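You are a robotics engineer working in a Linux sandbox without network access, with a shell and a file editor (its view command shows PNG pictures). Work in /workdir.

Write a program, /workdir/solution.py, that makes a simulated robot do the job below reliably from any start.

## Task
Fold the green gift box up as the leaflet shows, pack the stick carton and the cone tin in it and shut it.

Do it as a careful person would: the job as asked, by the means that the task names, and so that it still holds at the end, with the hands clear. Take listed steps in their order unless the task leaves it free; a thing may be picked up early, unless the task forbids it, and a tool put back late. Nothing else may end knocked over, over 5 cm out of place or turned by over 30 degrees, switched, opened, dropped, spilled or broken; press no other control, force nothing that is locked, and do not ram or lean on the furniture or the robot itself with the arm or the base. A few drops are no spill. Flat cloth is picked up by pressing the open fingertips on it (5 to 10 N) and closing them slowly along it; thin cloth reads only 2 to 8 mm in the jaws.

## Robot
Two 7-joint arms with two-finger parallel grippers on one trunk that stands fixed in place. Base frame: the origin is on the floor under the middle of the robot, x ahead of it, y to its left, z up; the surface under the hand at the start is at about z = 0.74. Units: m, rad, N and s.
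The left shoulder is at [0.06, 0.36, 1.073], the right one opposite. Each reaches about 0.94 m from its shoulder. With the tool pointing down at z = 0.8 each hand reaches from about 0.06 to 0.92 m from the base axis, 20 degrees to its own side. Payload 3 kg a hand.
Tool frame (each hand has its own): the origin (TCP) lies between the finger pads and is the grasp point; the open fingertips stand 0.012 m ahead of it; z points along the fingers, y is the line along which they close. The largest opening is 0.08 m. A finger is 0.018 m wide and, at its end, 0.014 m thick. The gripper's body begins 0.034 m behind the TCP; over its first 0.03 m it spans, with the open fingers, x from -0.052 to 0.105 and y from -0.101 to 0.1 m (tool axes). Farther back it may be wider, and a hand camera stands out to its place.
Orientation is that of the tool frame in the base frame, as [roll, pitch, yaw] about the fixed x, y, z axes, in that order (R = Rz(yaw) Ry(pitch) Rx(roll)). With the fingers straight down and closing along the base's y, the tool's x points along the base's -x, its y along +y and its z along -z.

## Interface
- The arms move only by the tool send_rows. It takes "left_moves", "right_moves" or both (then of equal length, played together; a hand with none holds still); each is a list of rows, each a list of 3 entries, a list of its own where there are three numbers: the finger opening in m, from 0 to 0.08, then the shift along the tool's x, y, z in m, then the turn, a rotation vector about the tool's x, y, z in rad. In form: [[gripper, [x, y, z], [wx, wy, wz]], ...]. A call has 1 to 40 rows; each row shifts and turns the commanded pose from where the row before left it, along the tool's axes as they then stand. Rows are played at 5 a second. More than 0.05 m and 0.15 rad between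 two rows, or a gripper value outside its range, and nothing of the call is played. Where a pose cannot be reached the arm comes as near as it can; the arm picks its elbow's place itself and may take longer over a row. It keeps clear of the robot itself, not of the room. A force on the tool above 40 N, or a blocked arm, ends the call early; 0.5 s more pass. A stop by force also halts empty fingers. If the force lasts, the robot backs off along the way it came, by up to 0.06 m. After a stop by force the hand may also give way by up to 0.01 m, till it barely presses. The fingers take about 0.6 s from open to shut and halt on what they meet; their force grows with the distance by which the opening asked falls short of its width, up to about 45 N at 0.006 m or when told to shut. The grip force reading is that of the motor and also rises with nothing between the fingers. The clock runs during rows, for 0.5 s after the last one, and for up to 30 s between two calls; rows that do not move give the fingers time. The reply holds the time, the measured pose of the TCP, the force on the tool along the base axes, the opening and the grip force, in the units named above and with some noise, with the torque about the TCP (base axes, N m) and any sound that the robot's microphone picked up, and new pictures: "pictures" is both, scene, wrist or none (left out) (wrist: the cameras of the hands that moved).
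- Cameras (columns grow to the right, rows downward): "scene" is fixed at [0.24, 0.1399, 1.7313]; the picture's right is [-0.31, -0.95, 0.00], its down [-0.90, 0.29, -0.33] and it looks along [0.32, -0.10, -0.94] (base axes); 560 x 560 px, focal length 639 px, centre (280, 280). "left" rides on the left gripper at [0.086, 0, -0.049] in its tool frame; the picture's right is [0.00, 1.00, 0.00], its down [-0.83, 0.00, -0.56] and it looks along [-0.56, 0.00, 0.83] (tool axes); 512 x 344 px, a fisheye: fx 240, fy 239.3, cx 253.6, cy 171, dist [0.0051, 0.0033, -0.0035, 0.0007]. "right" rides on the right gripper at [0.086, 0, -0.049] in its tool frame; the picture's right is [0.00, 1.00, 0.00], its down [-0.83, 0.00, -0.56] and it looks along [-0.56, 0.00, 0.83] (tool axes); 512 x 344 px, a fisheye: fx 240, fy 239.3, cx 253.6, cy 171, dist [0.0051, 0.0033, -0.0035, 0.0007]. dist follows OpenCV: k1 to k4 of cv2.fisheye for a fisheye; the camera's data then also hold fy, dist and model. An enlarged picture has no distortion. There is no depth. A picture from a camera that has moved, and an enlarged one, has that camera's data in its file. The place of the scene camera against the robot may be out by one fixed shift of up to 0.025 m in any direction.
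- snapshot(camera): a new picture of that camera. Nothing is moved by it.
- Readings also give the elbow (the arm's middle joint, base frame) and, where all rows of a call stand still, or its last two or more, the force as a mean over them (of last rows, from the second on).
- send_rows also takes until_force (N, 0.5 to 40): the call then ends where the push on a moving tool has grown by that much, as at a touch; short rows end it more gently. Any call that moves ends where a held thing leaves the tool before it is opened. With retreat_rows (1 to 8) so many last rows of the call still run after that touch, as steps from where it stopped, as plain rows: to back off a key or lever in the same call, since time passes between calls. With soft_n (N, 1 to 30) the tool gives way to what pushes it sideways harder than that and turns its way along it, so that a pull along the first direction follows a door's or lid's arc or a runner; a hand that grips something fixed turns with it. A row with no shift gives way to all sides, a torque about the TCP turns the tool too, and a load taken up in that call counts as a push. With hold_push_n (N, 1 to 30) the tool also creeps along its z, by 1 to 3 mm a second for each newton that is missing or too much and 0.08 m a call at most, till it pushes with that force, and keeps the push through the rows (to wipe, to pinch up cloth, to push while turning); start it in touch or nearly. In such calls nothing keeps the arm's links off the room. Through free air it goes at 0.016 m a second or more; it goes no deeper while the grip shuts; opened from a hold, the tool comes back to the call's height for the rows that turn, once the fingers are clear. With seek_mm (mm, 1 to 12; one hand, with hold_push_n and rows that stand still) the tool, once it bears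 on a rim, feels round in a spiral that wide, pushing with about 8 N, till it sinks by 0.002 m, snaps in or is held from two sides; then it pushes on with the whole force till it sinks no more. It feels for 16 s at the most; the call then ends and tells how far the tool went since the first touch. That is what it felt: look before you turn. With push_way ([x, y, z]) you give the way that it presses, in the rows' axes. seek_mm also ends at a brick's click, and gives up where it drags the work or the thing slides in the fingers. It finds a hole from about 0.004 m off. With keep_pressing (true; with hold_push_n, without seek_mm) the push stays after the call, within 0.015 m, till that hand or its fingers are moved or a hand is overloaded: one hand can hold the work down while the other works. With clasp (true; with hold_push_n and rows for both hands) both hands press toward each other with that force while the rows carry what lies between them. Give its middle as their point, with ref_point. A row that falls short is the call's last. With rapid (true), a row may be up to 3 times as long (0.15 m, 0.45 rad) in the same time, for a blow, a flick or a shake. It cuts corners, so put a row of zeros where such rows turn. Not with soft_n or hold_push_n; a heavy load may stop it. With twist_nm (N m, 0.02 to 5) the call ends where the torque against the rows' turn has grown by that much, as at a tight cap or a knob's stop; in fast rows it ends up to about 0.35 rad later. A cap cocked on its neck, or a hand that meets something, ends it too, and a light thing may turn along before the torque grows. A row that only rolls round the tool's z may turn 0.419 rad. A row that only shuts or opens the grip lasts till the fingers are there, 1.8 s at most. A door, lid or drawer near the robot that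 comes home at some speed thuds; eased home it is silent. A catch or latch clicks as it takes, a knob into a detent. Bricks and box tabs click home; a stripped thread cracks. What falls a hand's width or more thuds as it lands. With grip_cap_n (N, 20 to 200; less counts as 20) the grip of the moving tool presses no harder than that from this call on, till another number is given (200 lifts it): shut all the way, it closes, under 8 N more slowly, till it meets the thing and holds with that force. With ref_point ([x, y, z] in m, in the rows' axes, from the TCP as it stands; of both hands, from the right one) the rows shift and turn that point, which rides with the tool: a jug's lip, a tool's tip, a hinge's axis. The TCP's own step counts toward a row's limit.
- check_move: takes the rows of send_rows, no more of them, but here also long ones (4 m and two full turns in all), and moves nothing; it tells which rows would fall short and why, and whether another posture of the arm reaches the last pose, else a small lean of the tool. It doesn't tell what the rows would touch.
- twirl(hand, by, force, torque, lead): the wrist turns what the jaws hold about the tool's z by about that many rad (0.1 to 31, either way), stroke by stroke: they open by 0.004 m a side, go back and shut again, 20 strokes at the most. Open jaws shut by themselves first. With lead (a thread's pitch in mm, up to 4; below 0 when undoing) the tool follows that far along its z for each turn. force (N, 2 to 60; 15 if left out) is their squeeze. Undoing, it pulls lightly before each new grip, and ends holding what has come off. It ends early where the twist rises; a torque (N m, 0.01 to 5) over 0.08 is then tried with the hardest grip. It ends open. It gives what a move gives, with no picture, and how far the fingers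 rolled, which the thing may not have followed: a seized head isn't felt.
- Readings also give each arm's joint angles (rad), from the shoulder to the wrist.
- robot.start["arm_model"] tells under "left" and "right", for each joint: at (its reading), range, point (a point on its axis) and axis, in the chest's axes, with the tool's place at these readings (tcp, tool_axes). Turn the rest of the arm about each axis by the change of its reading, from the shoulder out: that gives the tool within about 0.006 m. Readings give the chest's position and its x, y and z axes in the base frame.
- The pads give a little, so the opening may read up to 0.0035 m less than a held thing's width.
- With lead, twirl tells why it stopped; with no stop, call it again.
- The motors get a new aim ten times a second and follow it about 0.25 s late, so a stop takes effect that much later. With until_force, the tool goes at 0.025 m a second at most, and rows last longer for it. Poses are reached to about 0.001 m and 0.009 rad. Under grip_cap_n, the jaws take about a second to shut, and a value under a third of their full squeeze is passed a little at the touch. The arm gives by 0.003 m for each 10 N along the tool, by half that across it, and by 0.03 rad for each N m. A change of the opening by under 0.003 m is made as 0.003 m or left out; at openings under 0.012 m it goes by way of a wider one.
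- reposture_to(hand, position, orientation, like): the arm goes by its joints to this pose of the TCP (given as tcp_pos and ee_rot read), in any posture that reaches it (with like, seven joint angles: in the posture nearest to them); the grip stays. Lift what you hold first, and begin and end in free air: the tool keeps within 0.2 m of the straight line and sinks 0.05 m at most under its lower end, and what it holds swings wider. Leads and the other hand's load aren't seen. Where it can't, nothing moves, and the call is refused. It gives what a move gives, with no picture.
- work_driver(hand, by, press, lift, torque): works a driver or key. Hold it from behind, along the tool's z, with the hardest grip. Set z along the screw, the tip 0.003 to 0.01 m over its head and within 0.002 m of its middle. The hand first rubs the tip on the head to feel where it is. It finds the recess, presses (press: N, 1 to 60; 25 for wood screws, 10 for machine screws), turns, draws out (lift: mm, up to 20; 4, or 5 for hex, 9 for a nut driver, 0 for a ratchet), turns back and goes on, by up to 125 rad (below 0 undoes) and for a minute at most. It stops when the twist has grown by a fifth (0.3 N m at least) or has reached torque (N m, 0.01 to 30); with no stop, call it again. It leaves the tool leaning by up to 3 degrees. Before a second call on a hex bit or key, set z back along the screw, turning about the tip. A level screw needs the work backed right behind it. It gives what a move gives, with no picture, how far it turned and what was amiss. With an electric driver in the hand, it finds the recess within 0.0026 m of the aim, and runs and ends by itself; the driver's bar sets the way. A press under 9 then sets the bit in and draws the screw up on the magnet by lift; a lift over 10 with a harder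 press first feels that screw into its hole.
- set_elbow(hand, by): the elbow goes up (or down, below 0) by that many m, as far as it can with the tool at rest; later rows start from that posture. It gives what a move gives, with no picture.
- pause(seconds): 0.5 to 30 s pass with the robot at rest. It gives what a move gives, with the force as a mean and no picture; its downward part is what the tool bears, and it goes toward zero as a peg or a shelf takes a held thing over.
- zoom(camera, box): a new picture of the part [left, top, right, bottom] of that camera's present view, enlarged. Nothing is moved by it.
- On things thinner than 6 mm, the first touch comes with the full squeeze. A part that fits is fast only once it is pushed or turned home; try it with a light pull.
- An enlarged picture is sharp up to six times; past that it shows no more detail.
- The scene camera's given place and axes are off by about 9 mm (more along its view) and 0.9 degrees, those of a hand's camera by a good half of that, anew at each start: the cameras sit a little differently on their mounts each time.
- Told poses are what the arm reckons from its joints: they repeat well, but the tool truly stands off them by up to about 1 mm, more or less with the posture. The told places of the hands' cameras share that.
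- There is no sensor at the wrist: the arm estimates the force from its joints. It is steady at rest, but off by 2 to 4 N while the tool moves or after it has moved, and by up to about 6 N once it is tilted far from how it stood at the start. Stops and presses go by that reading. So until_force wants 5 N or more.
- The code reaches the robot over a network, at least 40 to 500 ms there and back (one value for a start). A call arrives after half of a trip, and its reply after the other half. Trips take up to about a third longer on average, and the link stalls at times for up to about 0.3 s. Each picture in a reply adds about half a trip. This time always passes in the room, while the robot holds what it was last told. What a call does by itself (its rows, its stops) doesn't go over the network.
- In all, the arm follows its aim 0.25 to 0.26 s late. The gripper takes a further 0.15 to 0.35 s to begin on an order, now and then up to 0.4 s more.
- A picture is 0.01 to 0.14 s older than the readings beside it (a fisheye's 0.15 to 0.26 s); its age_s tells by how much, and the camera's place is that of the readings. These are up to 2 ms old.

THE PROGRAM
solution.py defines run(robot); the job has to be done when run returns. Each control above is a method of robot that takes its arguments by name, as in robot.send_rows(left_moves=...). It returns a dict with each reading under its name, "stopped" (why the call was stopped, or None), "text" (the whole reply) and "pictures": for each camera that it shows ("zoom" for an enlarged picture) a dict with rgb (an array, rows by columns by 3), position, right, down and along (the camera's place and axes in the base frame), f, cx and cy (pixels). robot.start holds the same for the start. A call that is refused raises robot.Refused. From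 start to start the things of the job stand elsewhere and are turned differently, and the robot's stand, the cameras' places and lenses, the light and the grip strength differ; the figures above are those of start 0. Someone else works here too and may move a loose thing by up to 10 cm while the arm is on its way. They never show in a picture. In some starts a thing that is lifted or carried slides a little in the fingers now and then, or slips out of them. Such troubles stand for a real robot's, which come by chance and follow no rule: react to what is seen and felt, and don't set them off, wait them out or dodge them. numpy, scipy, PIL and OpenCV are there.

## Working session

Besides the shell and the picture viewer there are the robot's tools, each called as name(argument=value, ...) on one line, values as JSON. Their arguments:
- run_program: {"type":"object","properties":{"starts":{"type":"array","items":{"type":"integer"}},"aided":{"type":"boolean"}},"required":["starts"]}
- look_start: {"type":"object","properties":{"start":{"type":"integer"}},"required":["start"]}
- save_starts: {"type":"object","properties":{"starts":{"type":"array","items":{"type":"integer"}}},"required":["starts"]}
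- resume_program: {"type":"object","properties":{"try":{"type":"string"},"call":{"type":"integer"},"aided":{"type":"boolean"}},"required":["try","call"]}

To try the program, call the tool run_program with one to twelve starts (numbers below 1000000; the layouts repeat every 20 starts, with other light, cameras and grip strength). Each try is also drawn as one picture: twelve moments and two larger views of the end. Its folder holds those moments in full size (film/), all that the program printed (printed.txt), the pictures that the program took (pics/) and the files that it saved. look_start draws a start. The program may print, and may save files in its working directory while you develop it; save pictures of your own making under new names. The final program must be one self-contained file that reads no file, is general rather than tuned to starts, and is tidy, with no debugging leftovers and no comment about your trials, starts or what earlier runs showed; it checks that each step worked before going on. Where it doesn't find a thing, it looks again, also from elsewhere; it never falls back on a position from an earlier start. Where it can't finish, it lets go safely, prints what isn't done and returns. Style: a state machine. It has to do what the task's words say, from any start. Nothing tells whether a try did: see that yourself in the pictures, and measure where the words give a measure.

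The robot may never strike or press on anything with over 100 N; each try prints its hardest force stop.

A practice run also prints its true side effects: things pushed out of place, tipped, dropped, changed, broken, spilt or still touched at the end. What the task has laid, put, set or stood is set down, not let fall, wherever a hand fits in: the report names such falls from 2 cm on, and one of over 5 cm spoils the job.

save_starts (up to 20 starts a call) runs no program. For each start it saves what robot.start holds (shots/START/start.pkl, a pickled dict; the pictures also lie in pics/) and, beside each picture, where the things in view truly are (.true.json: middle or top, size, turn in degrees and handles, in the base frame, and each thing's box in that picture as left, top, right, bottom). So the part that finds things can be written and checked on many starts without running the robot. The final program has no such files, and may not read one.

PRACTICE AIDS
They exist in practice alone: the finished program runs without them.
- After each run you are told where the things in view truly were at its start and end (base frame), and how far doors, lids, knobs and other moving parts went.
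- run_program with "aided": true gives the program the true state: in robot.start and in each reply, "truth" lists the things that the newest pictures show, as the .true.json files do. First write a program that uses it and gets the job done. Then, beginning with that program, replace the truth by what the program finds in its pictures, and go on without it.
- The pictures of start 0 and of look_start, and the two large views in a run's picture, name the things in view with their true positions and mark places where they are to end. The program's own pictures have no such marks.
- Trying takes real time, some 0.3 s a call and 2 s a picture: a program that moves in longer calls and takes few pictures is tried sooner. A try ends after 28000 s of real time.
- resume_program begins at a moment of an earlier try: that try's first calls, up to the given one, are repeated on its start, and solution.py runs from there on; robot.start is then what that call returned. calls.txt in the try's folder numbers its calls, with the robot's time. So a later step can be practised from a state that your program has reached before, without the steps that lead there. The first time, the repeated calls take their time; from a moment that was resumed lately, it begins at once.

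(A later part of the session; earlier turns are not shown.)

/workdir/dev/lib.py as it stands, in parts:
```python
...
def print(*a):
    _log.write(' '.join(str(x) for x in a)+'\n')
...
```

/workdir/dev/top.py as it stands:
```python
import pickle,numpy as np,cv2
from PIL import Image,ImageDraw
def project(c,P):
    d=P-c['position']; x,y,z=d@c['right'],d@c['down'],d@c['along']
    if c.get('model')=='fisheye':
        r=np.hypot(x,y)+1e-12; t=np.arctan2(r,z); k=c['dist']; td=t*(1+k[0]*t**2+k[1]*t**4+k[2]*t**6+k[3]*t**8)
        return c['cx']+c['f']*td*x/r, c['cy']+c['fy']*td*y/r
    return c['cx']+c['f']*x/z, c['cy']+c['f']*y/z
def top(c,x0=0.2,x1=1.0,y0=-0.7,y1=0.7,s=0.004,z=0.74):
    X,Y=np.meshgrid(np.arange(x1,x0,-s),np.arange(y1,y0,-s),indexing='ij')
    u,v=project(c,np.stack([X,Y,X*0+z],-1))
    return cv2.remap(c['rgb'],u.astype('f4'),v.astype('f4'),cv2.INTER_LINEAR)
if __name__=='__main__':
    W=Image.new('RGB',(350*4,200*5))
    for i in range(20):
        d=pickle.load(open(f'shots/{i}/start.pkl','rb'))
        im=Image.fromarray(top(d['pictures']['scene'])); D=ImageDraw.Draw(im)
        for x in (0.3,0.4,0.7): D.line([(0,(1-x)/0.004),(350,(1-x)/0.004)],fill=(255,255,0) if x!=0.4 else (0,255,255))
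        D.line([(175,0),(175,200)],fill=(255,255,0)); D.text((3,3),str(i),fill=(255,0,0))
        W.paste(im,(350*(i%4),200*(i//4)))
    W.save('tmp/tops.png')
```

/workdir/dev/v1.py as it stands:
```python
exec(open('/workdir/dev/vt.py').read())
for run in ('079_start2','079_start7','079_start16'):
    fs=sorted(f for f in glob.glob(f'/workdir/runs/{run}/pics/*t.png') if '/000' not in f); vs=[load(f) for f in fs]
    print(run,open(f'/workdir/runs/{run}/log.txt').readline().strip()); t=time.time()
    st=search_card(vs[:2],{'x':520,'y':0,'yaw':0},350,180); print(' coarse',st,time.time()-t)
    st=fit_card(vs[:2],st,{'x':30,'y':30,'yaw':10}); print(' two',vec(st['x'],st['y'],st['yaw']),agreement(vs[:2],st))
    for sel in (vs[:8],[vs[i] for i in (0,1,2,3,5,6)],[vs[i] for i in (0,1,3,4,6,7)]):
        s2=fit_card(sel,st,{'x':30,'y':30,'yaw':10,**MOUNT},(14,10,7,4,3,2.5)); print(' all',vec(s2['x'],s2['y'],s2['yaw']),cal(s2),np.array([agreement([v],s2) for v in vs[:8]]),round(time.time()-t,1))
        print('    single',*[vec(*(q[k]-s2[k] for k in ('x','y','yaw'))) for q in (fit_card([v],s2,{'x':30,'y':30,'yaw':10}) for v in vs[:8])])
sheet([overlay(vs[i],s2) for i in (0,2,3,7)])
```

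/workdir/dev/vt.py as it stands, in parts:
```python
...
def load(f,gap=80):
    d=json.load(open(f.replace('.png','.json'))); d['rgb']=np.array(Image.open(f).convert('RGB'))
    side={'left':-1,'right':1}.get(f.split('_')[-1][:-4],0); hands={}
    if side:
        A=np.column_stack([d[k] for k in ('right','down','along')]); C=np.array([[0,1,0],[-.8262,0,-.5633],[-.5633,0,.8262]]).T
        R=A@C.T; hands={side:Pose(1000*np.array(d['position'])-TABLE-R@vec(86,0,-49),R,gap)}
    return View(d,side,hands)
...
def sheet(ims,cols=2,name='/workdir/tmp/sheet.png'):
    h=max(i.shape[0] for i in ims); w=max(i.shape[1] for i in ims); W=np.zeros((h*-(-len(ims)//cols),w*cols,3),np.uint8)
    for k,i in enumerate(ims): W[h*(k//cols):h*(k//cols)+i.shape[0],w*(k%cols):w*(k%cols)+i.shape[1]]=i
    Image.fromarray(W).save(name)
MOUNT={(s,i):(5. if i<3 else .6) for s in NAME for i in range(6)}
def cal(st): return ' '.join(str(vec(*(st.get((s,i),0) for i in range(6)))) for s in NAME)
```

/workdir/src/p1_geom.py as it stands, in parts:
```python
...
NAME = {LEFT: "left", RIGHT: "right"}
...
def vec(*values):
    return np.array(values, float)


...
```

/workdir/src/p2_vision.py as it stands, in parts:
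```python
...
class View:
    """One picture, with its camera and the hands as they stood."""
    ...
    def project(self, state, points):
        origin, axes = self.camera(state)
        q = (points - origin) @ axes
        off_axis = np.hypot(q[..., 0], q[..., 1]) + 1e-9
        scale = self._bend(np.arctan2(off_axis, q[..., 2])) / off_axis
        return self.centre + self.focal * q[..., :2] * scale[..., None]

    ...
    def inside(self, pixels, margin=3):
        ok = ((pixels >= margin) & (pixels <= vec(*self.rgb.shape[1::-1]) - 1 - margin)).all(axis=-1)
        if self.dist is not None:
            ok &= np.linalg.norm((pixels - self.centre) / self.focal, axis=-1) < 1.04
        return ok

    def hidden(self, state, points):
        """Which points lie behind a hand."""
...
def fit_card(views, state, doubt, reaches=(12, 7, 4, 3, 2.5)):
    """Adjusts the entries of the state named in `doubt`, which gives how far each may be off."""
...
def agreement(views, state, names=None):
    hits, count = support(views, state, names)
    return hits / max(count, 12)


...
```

```bash
cd /workdir; for e in e22 e24 e29 e25 e26 e30 e32 e33 e34 e36 e37 e38; do echo "#### $e"; cat dev/$e.py; done; cat dev/mk.sh dev/res.sh; cat runs/079_start2/pics/001_left.json; python3 dev/v1.py
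```

```text
#### e22
def run(robot):
    b=Bot(robot); B=fit_truth(b.T,True); b.strict=True
    try:
        carry(b,'left','stick carton',(0.70,0.42),180); B,r=look(b,flat=True)
        cage(b,B,Frame((0.385,-0.02),-90))
        b.go({'left':H(B,(-260,-50,160),-90,g=26),'right':H(B,(260,-50,160),-90,g=70)})
        B,r=look(b,flat=True); print(B.o,B.yaw)
        z=crease_back(b,B)
        stepA(b,B,z)
        B,r=look(b)
        stepB(b,B)
    except Abort: view(b,B,'abort')
#### e24
def run(robot):
    b=Bot(robot); b.strict=True; b.g['right']=0.07; B,r=look(b)
    try:
        stepB(b,B); B,r=look(b); print(B.o,B.yaw)
        b.go([{'right':H(B,(210,190,130),45,-10,10,g=80),'left':H(B,(-187,-60,100),-180,0,-15,g=40)},{'right':H(B,(260,110,130),0,-6,20,g=80),'left':hold_pose(B,'left',110,40)}])
        hold(b,B,'left')
    except Abort: view(b,B,'abort')
#### e29
def run(robot):
    b=Bot(robot); b.strict=True; b.g['right']=0.07; B,r=look(b)
    try:
        stepB(b,B); B,r=look(b); print(B.o,B.yaw)
        b.go([{'right':H(B,(210,190,130),45,-10,10,g=80),'left':H(B,(-187,-60,100),-180,0,-15,g=40)},{'right':H(B,(260,110,130),0,-6,20,g=80),'left':hold_pose(B,'left',110,40)}])
        hold(b,B,'left')
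        G=Frame((0.48,0.06),-90); drag(b,B,G,'left','right',H(G,(260,110,130),0,-6,20,g=80)); B=G; rep(b,b.snap('right'),'dragged',B)
        tilt(b,B,'left',98); rep(b,b.snap('right'),'tilt',B)
        ear(b,B,'right',1,88)
        tilt(b,B,'left',88); rep(b,b.snap('right'),'tilt',B)
    except Abort: view(b,B,'abort')
#### e25
def run(robot):
    b=Bot(robot); b.strict=True; b.g['left']=0.0; B=Frame((0.3796,-0.0133),-91.35); b.cmd['left']=hold_pose(B,'left',25)[:2]
    try:
        G=Frame((0.48,0.06),-90); drag(b,B,G,'left','right',H(G,(260,110,130),0,-6,20,g=80)); B=G; rep(b,b.snap('right'),'dragged',B); J(b)
        tilt(b,B,'left',98); rep(b,b.snap('right'),'tilt',B)
        ear(b,B,'right',1,88); J(b)
        tilt(b,B,'left',88); rep(b,b.snap('right'),'tilt',B)
        ear(b,B,'right',-1,88); J(b); rep(b,b.snap('right'),'ears',B)
        unhold(b); b.go({'left':H(B,(-230,-70,130),-180,0,-15,g=80)})
        b.go([{'left':H(B,(-260,110,130),-180,-6,-20,g=80),'right':H(B,(190,-70,130),0,0,15,g=40)},{'right':hold_pose(B,'right',110,40)}]); J(b)
        hold(b,B,'right'); view(b,B,'swapped',half=0.2)
    except Abort: view(b,B,'abort')
#### e26
def run(robot):
    b=Bot(robot); b.strict=True; b.g['left']=0.0; b.g['right']=0.0; B=Frame((0.48,0.06),-90); b.cmd['left']=hold_pose(B,'left',25)[:2]
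    b.held=('left',hold_pose(B,'left',29),hold_pose(B,'left',110))
    try:
        home(b,B,'right'); swap(b,B,'right')
        b.go({'left':H(B,(-260,110,130),-180,-6,-20,g=80)})
        ear(b,B,'left',1,80); J(b)
        ear(b,B,'left',-1,88); J(b); rep(b,b.snap('left'),'ears',B)
        home(b,B,'left')
    except Abort: view(b,B,'abort')
#### e30
def run(robot):
    b=Bot(robot); b.strict=True; b.g['right']=0.0; B=Frame((0.48,0.06),-90); b.cmd['right']=hold_pose(B,'right',25)[:2]
    b.held=('right',hold_pose(B,'right',29),hold_pose(B,'right',110))
    try:
        unhold(b); b.go({'right':H(B,(60,-56,260),0,0,10,g=80)}); hold_tuck(b,B,'right'); J(b); rep(b,b.snap('left'),'held',B)
        side2(b,B,'left')
    except Abort: view(b,B,'abort')
#### e32
def run(robot):
    b=Bot(robot); b.strict=True; b.g['right']=0.0; b.g['left']=0.05; B=Frame((0.48,0.06),-90); h='left'; s=-1
    b.cmd['right']=tuck_pose(B,'right',90,199.5)[:2]
    def M(tag,ks): rep(b,b.go(ks,pictures='wrist'),tag,B)
    G=lambda z,g,x=105,ln=0: H(B,(s*x,-8,z),-90,0,s*ln,g=g)
    try:
        M('palm',[{h:G(24,30,104)},{h:G(14,30,104),'n':6},{h:(None,)}])
        M('palm2',[{h:G(10,30,104),'n':4},{h:(None,)}])
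        M('open',[{h:G(20,50)},{h:(None,),'n':3},{h:G(90,50)}])
        let_tuck(b,B,'right'); b.go({'right':H(B,(200,0,260),-30,g=80)}); home(b,B,'right')
        b.go({'left':H(B,(-120,-30,260),-150,0,-10,g=80)}); hold_tuck(b,B,'left',88); J(b); rep(b,b.snap('right'),'held',B)
        side3(b,B,'right'); lock(b,B,'right'); J(b)
        let_tuck(b,B,'left'); view(b,B,'done')
    except Abort: view(b,B,'abort')
#### e33
def run(robot):
    b=Bot(robot); b.strict=True; b.g['left']=0.0; B=Frame((0.48,0.06),-90)
    b.cmd['left']=tuck_pose(B,'left',90,199.5)[:2]
    try:
        raise_side(b,B,'right'); fold_over(b,B,'right'); lock(b,B,'right'); J(b)
        let_tuck(b,B,'left'); view(b,B,'done')
    except Abort: view(b,B,'abort')
#### e34
def run(robot):
    b=Bot(robot); b.strict=True; B,r=look(b); B=Frame((0.479,0.059),-90)
    try:
        b.go({'left':H(B,(-200,-30,260),-150,g=80),'right':H(B,(200,-20,150),-60,g=80)}); home(b,B,'left'); home(b,B,'right'); b.snap(); b.snap('left')
        h='right'; fetch(b,h,'cone tin')
        P=lambda z,g=0: H(B,(40,-20,z),-90,0,-7,g=g)
        b.go([{h:H(B,(270,-40,150),-90,g=0)},{h:H(B,(40,-40,130),-90,g=0)},{h:P(100)},{h:P(30)},{h:P(14.5),'n':4},{h:(None,)}]); b.show('tin down'); b.snap(h); item(b,B,'cone tin')
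        b.go([{h:P(14.5,60)},{h:(None,),'n':3},{h:P(130,60)}]); b.snap(h); item(b,B,'cone tin'); home(b,B,h)
        h='left'; fetch(b,h,'stick carton',60,9); J(b)
        k=V(-62,3,67,38,24,0)
        b.go([{h:CP(B,(-200,-60,200,10,0,0),0)},{h:CP(B,k+V(0,-20,110,0,0,0),0)},{h:CP(B,k+V(0,0,30,0,0,0),0)},{h:CP(B,k,0),'n':6},{h:(None,)}]); b.show('carton down'); J(b); b.snap(h); item(b,B,'stick carton')
        b.go([{h:CP(B,k,44)},{h:(None,),'n':3},{h:CP(B,k+V(0,-20,110,0,0,0),44)}]); rep(b,b.snap(h),'packed',B); item(b,B,'stick carton'); item(b,B,'cone tin')
        b.go({h:H(B,(-200,-30,200),-150,g=80)}); home(b,B,h); view(b,B,'packed',half=0.18)
    except Abort: view(b,B,'abort')
#### e36
def run(robot):
    b=Bot(robot); b.strict=True; B=Frame((0.479,0.059),-90)
    try:
        for h,o in (('right','left'),('left','right')):
            s=SG[o]; b.go({o:H(B,(s*160,0,280),-90+s*75,0,s*10,g=80)}); hold_tuck(b,B,o,89)
            wing(b,B,h); b.go({h:H(B,(-s*260,0,200),-90-s*70,g=80)})
            let_tuck(b,B,o); b.go({o:H(B,(s*220,0,280),-90+s*75,0,s*10,g=80)}); home(b,B,o); home(b,B,h); view(b,B,'wing done')
    except Abort: view(b,B,'abort')
#### e37
def run(robot):
    b=Bot(robot); b.strict=True; B=Frame((0.4796,0.060),-90.2)
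    try:
        b.go([{'left':H(B,(-200,-90,170),-100,15,0,g=50)}]); hold_wall(b,B,'left'); crease(b,B); let_wall(b,B,'left'); b.go({'left':H(B,(-220,-90,170),-110,10,0,g=40)}); home(b,B,'left'); view(b,B,'creased'); shut(b,B); home(b,B,'right'); view(b,B,'shut')
    except Abort: view(b,B,'abort')
#### e38
Z=Frame((0,0),-90)
def survey_pose(h,x,y,z,az,fwd=0,side=0):
    s=SG[h]; return H(Z,(s*y,x,z),-90+s*az,fwd,s*side,g=80)
def slide(b,B,G,h,depth=4):
    s=SG[h]; d=wrap(G.yaw-B.yaw); a0=s*60-90-90-d/2; c=(0,60)
    def P(t,z):
        p0,p1=B.p(*c,0),G.p(*c,0); F=Frame((p0+(p1-p0)*t)[:2],0); return H(F,(0,0,z),a0+d*t,g=80)
    b.go([{h:P(0,90)},{h:P(0,12)},{h:P(0,4),'n':2},{h:P(0,3-depth),'n':5},{h:(None,),'n':2}]); b.show('pressed')
    n=int(max(np.linalg.norm(B.p(*c,0)-G.p(*c,0))/0.015,abs(d)/5,3))
    b.go([{h:P(i/n,3-depth)} for i in range(1,n+1)]+[{h:(None,)}]); b.show('slid')
    b.go([{h:P(1,5),'n':3},{h:P(1,150)}])
def run(robot):
    b=Bot(robot); B=fit_truth(b.T,True); print(B.o,B.yaw); c=B.p(0,60,0)*1000
    b.go([{h:survey_pose(h,400,210,290,0,-15) for h in SG},{'left':(None,)}],pictures='wrist'); J(b)
    for h,o in (('left','right'),('right','left')):
        s=SG[h]; y=-s*c[1]
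        b.go([{o:survey_pose(o,420,380,250,40)},{h:survey_pose(h,c[0],y+60,200,90,0,-12)},{h:(None,)}]); b.snap(h); J(b)
        b.go([{h:survey_pose(h,c[0]+40,y,170,170,12,0)},{h:(None,)}]); b.snap(h); J(b)
        b.go([{h:survey_pose(h,c[0]-40,y,170,0,-12,0)},{h:(None,)}]); b.snap(h); J(b)
    b.go({'right':survey_pose('right',420,380,250,40)})
    G=Frame((B.p(0,60,0)[0]-0.06,-0.02),-90)
    for i in range(2):
        slide(b,B,G,'left'); B,r=look(b,'left',True); print('err',G.inv(B.o),B.yaw-G.yaw)
#!/bin/bash
cd /workdir/dev; cat lib.py lib2.py "$@" > ../solution.py; python3 -m py_compile ../solution.py
#!/bin/bash
cd /workdir; d=$(ls -d runs/* | sort | tail -1); cat $d/log.txt; python3 dev/sheet.py last "${1:-*zoom*}" "${2:-:}" ${3:-3} ${4:-420}
{"position": [0.3321, 0.2098, 1.1126], "right": [0.0026, 1.0, 0.0011], "down": [0.9442, -0.0028, 0.3295], "along": [0.3295, 0.0002, -0.9442], "f": 240.0, "cx": 253.6, "cy": 171.0, "fy": 239.3, "dist": [0.0051, 0.0033, -0.0035, 0.0007], "model": "fisheye", "age_s": 0.204}079_start2 [0.4999 0.0334 0.74  ] 140.0894720305152
 coarse {'x': np.float64(497.77777777777777), 'y': np.float64(27.77777777777778), 'yaw': np.float64(140.7)} 4.13684868812561
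 two [499.64  30.23 140.24] 0.6567164179104478
 all [499.65  33.18 140.14] [-1.49  1.71  2.44 -0.38 -0.01  0.01] [ 2.44 -1.71 -2.79 -0.03  0.14  0.29] [0.98 0.97 0.91 0.73 0.94 0.96 0.98 0.95] 5.2
    single [-0.11 -0.29  0.11] [-0.64  0.32 -0.03] [ 1.16 -0.77  0.12] [ 1.22 -2.09  0.11] [-0.01 -0.48 -0.04] [ 0.38  0.44 -0.17] [ 0.49  0.34 -0.14] [-0.37  0.78 -0.03]
 all [499.72  32.82 140.24] [-2.    1.11  2.85 -0.47 -0.03 -0.03] [ 3.14 -1.76 -2.65 -0.02  0.12  0.2 ] [0.97 0.89 0.97 0.91 0.91 0.91 0.95 0.88] 6.6
    single [ 0.02 -0.5   0.04] [-1.22  1.13 -0.04] [ 0.45 -0.44  0.04] [ 0.81 -0.9   0.09] [-0.13 -0.94 -0.08] [-0.3   0.77 -0.17] [ 0.39  0.19 -0.16] [-0.55  1.67 -0.06]
 all [499.32  33.31 140.21] [-1.08  1.21  2.06 -0.41 -0.01 -0.03] [ 2.11 -1.22 -2.73 -0.02  0.15  0.23] [0.98 0.98 0.87 0.6  0.93 0.97 0.95 0.99] 7.8
    single [-0.   -0.12  0.07] [-0.17 -0.02 -0.04] [ 1.82 -0.45  0.11] [ 1.92 -2.43  0.08] [-0.08 -0.2  -0.05] [ 0.93  0.76 -0.17] [ 0.43  0.6  -0.16] [ 0.35  0.41 -0.04]
079_start7 [ 0.5459 -0.1054  0.74  ] -77.44134189023708
 coarse {'x': np.float64(547.7777777777778), 'y': np.float64(-105.55555555555556), 'yaw': np.float64(-78.0)} 2.902393102645874
 two [ 551.84 -103.72  -76.36] 0.5798479087452472
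 all [ 546.03 -106.17  -77.38] [ 2.09 -1.61 -3.3  -0.17 -0.13  0.96] [-0.48  2.63  2.09 -0.46  0.18  0.23] [0.96 0.55 0.97 0.95 0.95 0.92 0.76 0.65] 3.6
    single [-0.27  1.06  0.  ] [-3.45 -1.01  0.01] [-0.21  0.24  0.  ] [-0.12  0.05  0.01] [ 0.02  0.11 -0.02] [ 0.15 -0.69 -0.09] [ 1.11 -1.57 -0.18] [ 1.27 -1.07 -0.11]
 all [ 544.96 -106.05  -77.63] [ 2.13  0.02 -2.82 -0.02 -0.24  1.18] [ 0.93  5.12  2.58 -0.3   0.13  0.45] [0.98 0.99 0.96 0.94 0.6  0.96 0.74 0.25] 4.5
    single [0.01 0.05 0.02] [-0.58 -0.18  0.02] [ 0.17 -0.46  0.03] [0.05 0.58 0.04] [ 1.93 -0.18 -0.01] [ 0.04  0.94 -0.06] [ 0.2  -2.22 -0.15] [ 4.    0.29 -0.07]
 all [ 546.05 -106.1   -77.38] [ 1.94 -1.63 -3.42 -0.17 -0.13  0.96] [ 0.17  1.87  1.4  -0.53  0.14  0.25] [0.96 0.56 0.97 0.95 0.94 0.83 0.62 0.72] 5.5
    single [-0.26  0.81  0.  ] [-3.64 -0.79 -0.  ] [-0.36  0.2   0.01] [-0.14  0.16  0.02] [-0.01 -0.13 -0.01] [-0.19 -1.36 -0.11] [ 1.73 -2.23 -0.15] [ 0.66 -1.07 -0.12]
079_start16 [ 0.5098 -0.0693  0.74  ] 120.17281224617643
 coarse {'x': np.float64(506.11111111111114), 'y': np.float64(-72.22222222222223), 'yaw': np.float64(120.0)} 3.259141683578491
 two [507.72 -72.49 120.16] 0.5854838709677419
 all [508.47 -68.38 120.3 ] [ 0.16 -0.08 -2.53 -0.03  0.53 -0.02] [-0.29  0.31 -8.97 -0.25  0.2  -1.51] [0.97 0.99 0.93 0.91 0.96 0.99 0.92 0.78] 4.0
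    single [-0.31  0.23  0.04] [-0.39  0.02 -0.02] [0.19 0.31 0.12] [-0.49  0.3   0.07] [ 0.07 -0.16 -0.08] [ 0.35  0.04 -0.13] [ 0.45 -0.84  0.01] [ 1.13 -0.34  0.04]
 all [508.18 -68.27 120.33] [ 0.02  0.08 -2.15 -0.    0.52  0.01] [ 0.18  0.71 -9.01 -0.21  0.16 -1.56] [0.97 1.   0.94 0.95 0.94 0.98 0.91 0.72] 4.9
    single [-0.18  0.02 -0.02] [-0.15  0.1   0.  ] [0.21 0.06 0.05] [-0.34  0.38  0.01] [ 0.35 -0.55 -0.17] [ 0.44  0.02 -0.11] [ 0.58 -1.14  0.  ] [ 1.64 -0.27  0.05]
 all [508.48 -68.52 120.33] [ 0.53  0.   -2.67  0.    0.51 -0.08] [ 0.21 -0.2  -9.01 -0.34  0.1  -1.5 ] [0.97 1.   0.97 0.91 0.97 0.98 0.96 0.78] 5.9
    single [-0.31  0.32  0.04] [-0.12 -0.2  -0.05] [0.37 0.67 0.13] [-0.36  0.3   0.09] [-0.08  0.15 -0.05] [ 0.54  0.18 -0.23] [ 0.44 -0.54 -0.06] [ 1.19 -0.24  0.03]
```

```bash
cd /workdir; grep -h -o '"f": [0-9.]*, "cx": [0-9.]*, "cy": [0-9.]*, "fy": [0-9.]*, "dist": [^]]*' shots/*/pics/000_left.json shots/*/pics/000_right.json | sort | uniq -c; cat runs/079_start7/calls.txt | cut -c1-150 | head -30; cat > dev/v2.py <<'E'
exec(open('/workdir/dev/vt.py').read())
op=View.project
def pj(self,state,points):
    p=op(self,state,points)-self.centre; s=self.side
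    r2=np.sum((p/self.focal)**2,axis=-1,keepdims=True)
    return self.centre+p*(1+state.get((s,'f'),0)/100+state.get((s,'k'),0)/100*r2)+vec(state.get((s,'cx'),0),state.get((s,'cy'),0))
View.project=pj
for run,T in (('079_start2',(499.9,33.4,140.09)),('079_start7',(545.9,-105.4,-77.44)),('079_start16',(509.8,-69.3,120.17))):
    fs=sorted(f for f in glob.glob(f'/workdir/runs/{run}/pics/*t.png') if '/000' not in f); vs=[load(f) for f in fs][:8]
    st=dict(zip(('x','y','yaw'),T))
    for extra in ({},{(s,'f'):2 for s in NAME},{(s,k):v for s in NAME for k,v in (('f',2),('k',2),('cx',4),('cy',4))}):
        s2=fit_card(vs,st,{'x':30,'y':30,'yaw':10,**MOUNT,**extra},(20,14,14,10,10,7,7,4,3,2.5)); print(' all',vec(s2['x'],s2['y'],s2['yaw'])-T,cal(s2),np.array([s2[k] for k in extra]),np.array([agreement([v],s2) for v in vs[:8]]))
        print('    single',*[vec(*(q[k]-s2[k] for k in ('x','y','yaw'))) for q in (fit_card([v],s2,{'x':30,'y':30,'yaw':10}) for v in vs[:8])])
E
python3 dev/v2.py
```

```text
     40 "f": 240.0, "cx": 253.6, "cy": 171.0, "fy": 239.3, "dist": [0.0051, 0.0033, -0.0035, 0.0007
1 1.5 s send_rows
2 6.3 s send_rows
3 6.5 s snapshot
4 9.6 s send_rows
5 9.8 s snapshot
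6 15.3 s send_rows
7 15.5 s snapshot
8 20.6 s send_rows
9 20.8 s snapshot
10 23.9 s send_rows
11 24.1 s snapshot
12 29.8 s send_rows
13 30.0 s snapshot
14 33.3 s send_rows
15 38.9 s send_rows
16 40.2 s send_rows
17 42.3 s send_rows
18 42.5 s snapshot
19 46.0 s send_rows
20 47.4 s send_rows
21 49.4 s send_rows
22 49.6 s snapshot
 all [-0.25 -0.21  0.05] [-1.48  1.72  2.44 -0.38 -0.01  0.01] [ 2.42 -1.68 -2.8  -0.03  0.14  0.29] [] [0.98 0.97 0.92 0.73 0.94 0.96 0.97 0.95]
    single [-0.11 -0.3   0.11] [-0.64  0.32 -0.03] [ 1.16 -0.77  0.12] [ 1.23 -2.11  0.11] [-0.01 -0.48 -0.03] [ 0.38  0.44 -0.17] [ 0.5   0.32 -0.14] [-0.36  0.77 -0.03]
 all [-0.18 -0.27 -0.03] [ 0.47  1.4  -0.64 -0.45 -0.31  0.03] [ 2.21 -1.59 -3.71 -0.01  0.17  0.36] [0.88 0.23] [0.97 0.98 0.93 0.73 0.98 0.98 0.98 0.95]
    single [-0.09 -0.28  0.15] [-0.47  0.25 -0.02] [ 1.05 -0.74  0.06] [ 1.13 -2.19  0.1 ] [ 0.03 -0.5  -0.05] [ 0.35  0.4  -0.14] [ 0.53  0.38 -0.12] [-0.48  0.78 -0.01]
 all [-0.01 -0.52 -0.14] [ 0.01  0.48 -1.3  -0.42 -0.42  0.16] [ 2.41 -2.   -3.92  0.11 -0.01  0.44] [ 1.47 -0.85 -0.64 -0.9   0.23  0.02 -0.54 -0.6 ] [0.97 0.97 0.92 0.8  0.97 0.98 0.97 0.94]
    single [-0.11 -0.2   0.11] [-0.37  0.3  -0.03] [ 0.86 -0.75  0.02] [ 1.06 -1.83  0.09] [-0.1  -0.35 -0.04] [ 0.35  0.33 -0.13] [ 0.62  0.58 -0.12] [-0.82  0.94 -0.  ]
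 all [ 0.12 -0.77  0.06] [ 2.09 -1.6  -3.3  -0.17 -0.13  0.96] [-0.47  2.55  2.09 -0.47  0.19  0.23] [] [0.96 0.56 0.97 0.95 0.95 0.93 0.76 0.64]
    single [-0.29  1.05  0.  ] [-3.39 -1.    0.02] [-0.19  0.24  0.  ] [-0.1   0.05  0.01] [ 0.04  0.1  -0.02] [ 0.13 -0.67 -0.09] [ 1.1  -1.61 -0.18] [ 1.29 -1.08 -0.11]
 all [ 0.12 -0.77  0.08] [ 1.89 -1.48 -2.7  -0.14 -0.1   0.95] [-0.47  2.58  2.26 -0.48  0.19  0.22] [-0.17 -0.05] [0.96 0.56 0.97 0.95 0.94 0.92 0.79 0.63]
    single [-0.26  1.01 -0.01] [-3.31 -0.95  0.  ] [-0.17  0.23  0.02] [-0.1   0.03  0.01] [ 0.03  0.12 -0.03] [ 0.12 -0.59 -0.09] [ 1.04 -1.65 -0.17] [ 1.36 -1.08 -0.11]
 all [ 0.12 -0.62  0.04] [ 2.19 -1.79 -3.59 -0.2   0.03  0.98] [-2.04  1.25 -2.9  -0.11  0.13  0.3 ] [ 0.22 -0.32  0.66 -0.01  2.   -1.7  -1.22 -2.95] [0.96 0.71 0.98 0.94 0.94 0.95 0.65 0.65]
    single [-0.31  0.97 -0.01] [-2.2  -0.45 -0.11] [-0.16  0.07  0.  ] [-0.08 -0.15  0.02] [-0.    0.07 -0.01] [ 0.15 -0.36 -0.07] [ 0.92 -1.27 -0.12] [ 1.07 -0.75 -0.03]
 all [-1.33  0.91  0.13] [ 0.16 -0.07 -2.54 -0.03  0.53 -0.02] [-0.28  0.3  -8.98 -0.25  0.2  -1.51] [] [0.97 0.99 0.94 0.92 0.97 0.99 0.92 0.78]
    single [-0.31  0.2   0.04] [-0.39  0.02 -0.02] [0.18 0.31 0.12] [-0.49  0.31  0.07] [ 0.08 -0.16 -0.08] [ 0.35  0.04 -0.13] [ 0.45 -0.83  0.01] [ 1.14 -0.31  0.04]
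 all [-1.29  0.9   0.14] [ 0.19  0.   -2.55 -0.02  0.53 -0.03] [-0.47  0.19 -9.63 -0.28  0.22 -1.51] [0.   0.18] [0.96 1.   0.94 0.91 0.97 0.99 0.92 0.79]
    single [-0.32  0.23  0.03] [-0.35 -0.05 -0.02] [0.16 0.32 0.11] [-0.55  0.28  0.07] [ 0.06 -0.15 -0.08] [ 0.34  0.08 -0.15] [ 0.45 -0.75  0.01] [ 1.08 -0.34  0.04]
 all [-1.15  0.8   0.01] [ 0.11 -1.28 -4.2  -0.01  0.43  0.1 ] [-0.66 -0.17 -9.59 -0.03  0.05 -1.42] [ 0.82 -0.75 -0.45 -1.05  0.05  0.31 -0.76 -1.13] [0.95 0.99 0.94 0.89 0.93 0.99 0.91 0.81]
    single [-0.42  0.66  0.06] [-0.26 -0.12 -0.01] [0.06 0.11 0.1 ] [-0.44  0.24  0.05] [-0.03  0.02 -0.05] [ 0.28  0.02 -0.1 ] [ 0.43 -0.8  -0.  ] [ 1.03 -0.1   0.12]
```

```bash
cd /workdir; cat dev/top2.py; cat shots/3/pics/000_scene.true.json | head -c 1500; echo; python3 - <<'E'
from PIL import Image
import numpy as np
ims=[np.array(Image.open(f'/workdir/shots/{i}/pics/000_scene.png').convert('RGB')) for i in (3,2,7,10,13,4)]
Image.fromarray(np.vstack([np.hstack(ims[:3]),np.hstack(ims[3:])])).save('/workdir/tmp/sheet.png')
E
```

```text
import sys; sys.path.insert(0,'/workdir/dev')
from top import *
W=Image.new('RGB',(320*5,230*4)); s=0.006
for i in range(20):
    d=pickle.load(open(f'shots/{i}/start.pkl','rb'))
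    a=top(d['pictures']['right'],0,1.38,-1.0,0.92,s); c=top(d['pictures']['left'],0,1.38,-1.0,0.92,s); n=min(a.shape[1],c.shape[1]); a[:,:150]=c[:,:150]
    im=Image.fromarray(a); D=ImageDraw.Draw(im)
    for y in (-0.6,-0.7,-0.8,0.7): D.line([((0.92-y)/s,0),((0.92-y)/s,230)],fill=(255,255,0) if y!=-0.7 else (0,255,255))
    for x in (0.9,1.0): D.line([(0,(1.38-x)/s),(320,(1.38-x)/s)],fill=(255,255,0))
    D.text((3,3),str(i),fill=(255,0,0)); W.paste(im,(320*(i%5),230*(i//5)))
W.save('tmp/sheet.png')
{"time_s": 0.0, "things": [{"name": "green gift box", "centre": [0.414, 0.024, 0.741], "size": [0.216, 0.113, 0.003], "yaw": -93.0, "tilt": 0, "foot_top_z": [0.74, 0.743], "box": [249, 243, 379, 347]}, {"name": "stick carton", "centre": [0.451, 0.382, 0.749], "size": [0.15, 0.036, 0.018], "yaw": -108.0, "tilt": 0, "foot_top_z": [0.74, 0.758], "box": [97, 405, 218, 505]}, {"name": "green gift box inside", "top": [0.418, 0.023, 0.743], "size": [0.172, 0.086], "yaw": -93.0}, {"name": "cone tin", "centre": [0.603, -0.231, 0.749], "size": [0.05, 0.05, 0.018], "yaw": 101.0, "tilt": 0, "foot_top_z": [0.74, 0.758], "box": [273, 171, 298, 192]}, {"name": "green gift box right lid wing", "centre": [0.581, -0.104, 0.741], "handles": [[0.591, -0.126, 0.741]], "moves": "turns", "axis": [-1.0, 0.05, 0.0], "pivot": [0.58, -0.082, 0.741], "now": 0.0, "shut_open": [90.0, 0.0], "box": [236, 208, 285, 235]}, {"name": "green gift box right back ear", "centre": [0.493, -0.11, 0.741], "handles": [[0.488, -0.13, 0.741]], "moves": "turns", "axis": [-1.0, 0.05, 0.0], "pivot": [0.496, -0.085, 0.741], "now": 0.0, "shut_open": [90.0, 0.0], "box": [288, 221, 328, 243]}, {"name": "green gift box right outer wall", "centre": [0.407, -0.115, 0.741], "moves": "turns", "axis": [-1.0, 0.05, 0.0], "pivot": [0.409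, -0.084, 0.741], "now": 0.0, "shut_open": [90.0, 0.0], "box": [318, 225, 394, 264]}, {"name": "green gift box right wall top", "centre": [0.405, -0.149, 0.741], "moves": "turns", "axis": [-1.0, 0.05, 0
```

View /workdir/tmp/sheet.png

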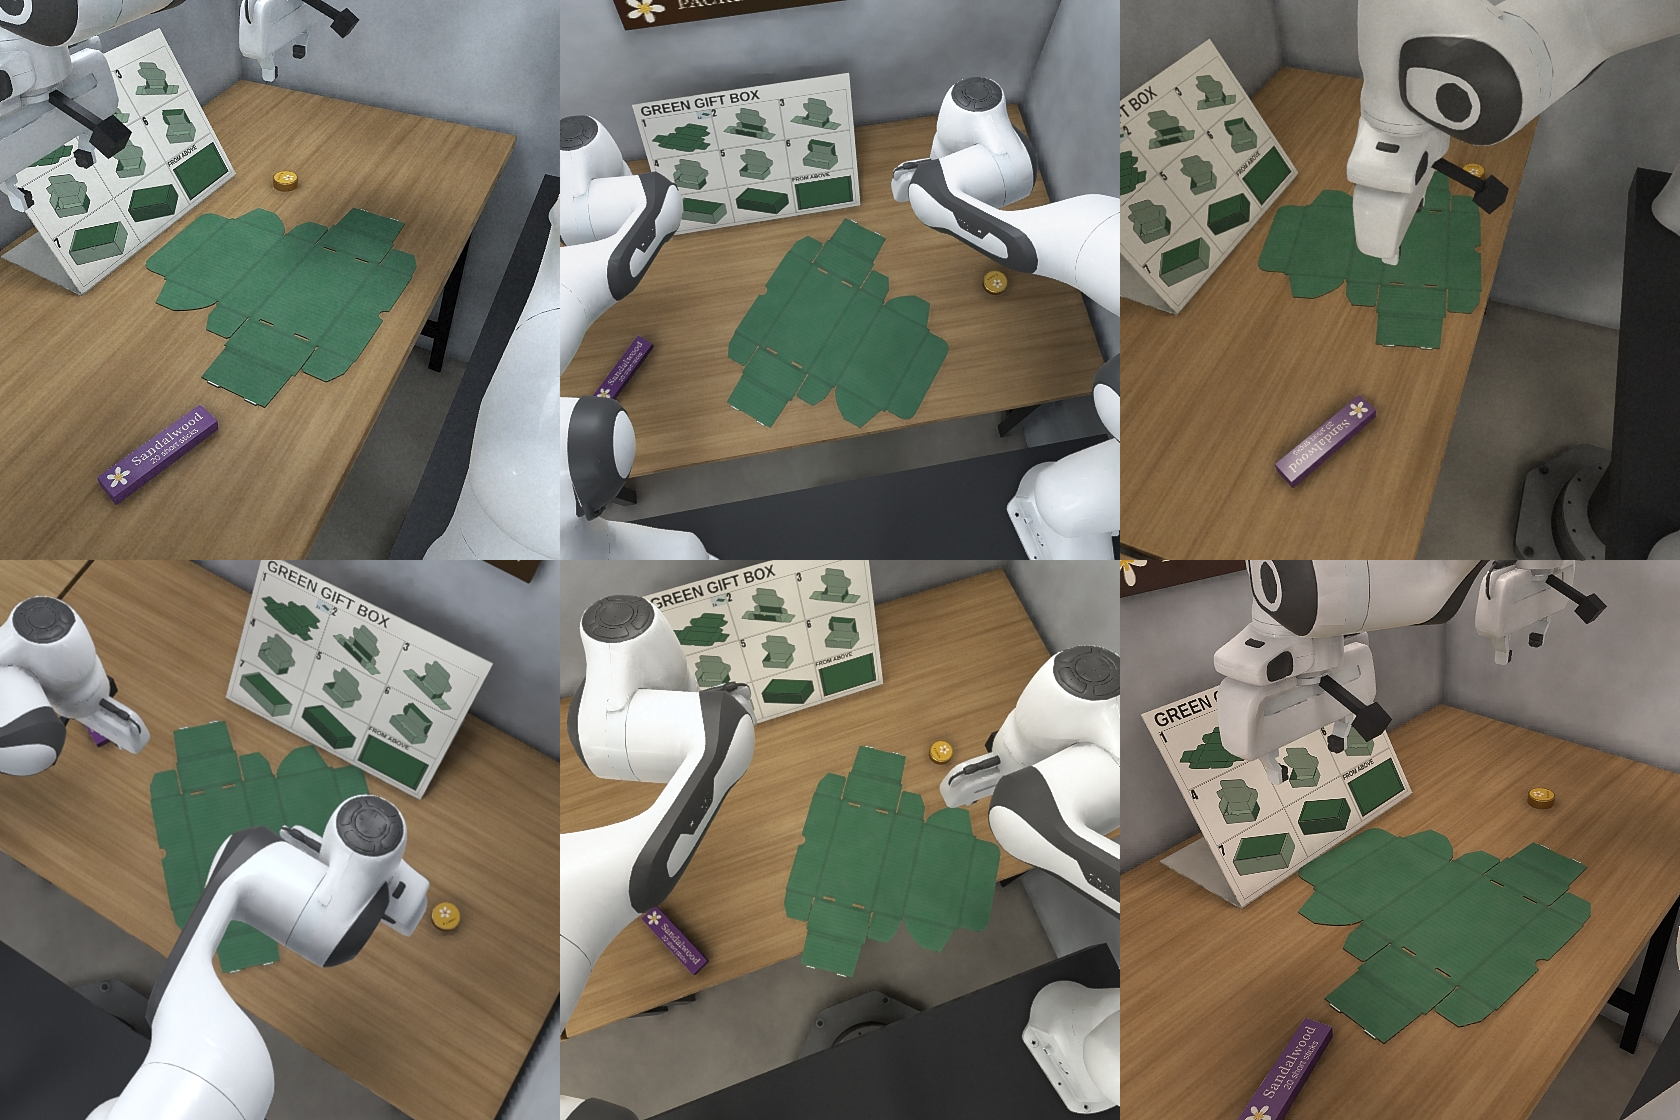

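```bash
cd /workdir; cat > dev/v3.py <<'E'
exec(open('/workdir/dev/vt.py').read())
G=np.dstack([*np.mgrid[1100:100:-4,800:-800:-4],np.zeros((250,400))]).astype(float)
ims=[]
for run in ('079_start2','079_start7','079_start16'):
    fs=sorted(f for f in glob.glob(f'/workdir/runs/{run}/pics/*t.png'))
    for f in fs[:4]:
        v=load(f); px=v.project({},G); im=cv2.remap(v.rgb,px.astype(np.float32),None,cv2.INTER_LINEAR)
        im[~v.inside(px)]=0; im[v.hidden({},G.reshape(-1,3)).reshape(250,400)]//=3; ims.append(im.astype(np.uint8))
sheet(ims,4)
E
python3 dev/v3.py
```

```text
(no output)
```

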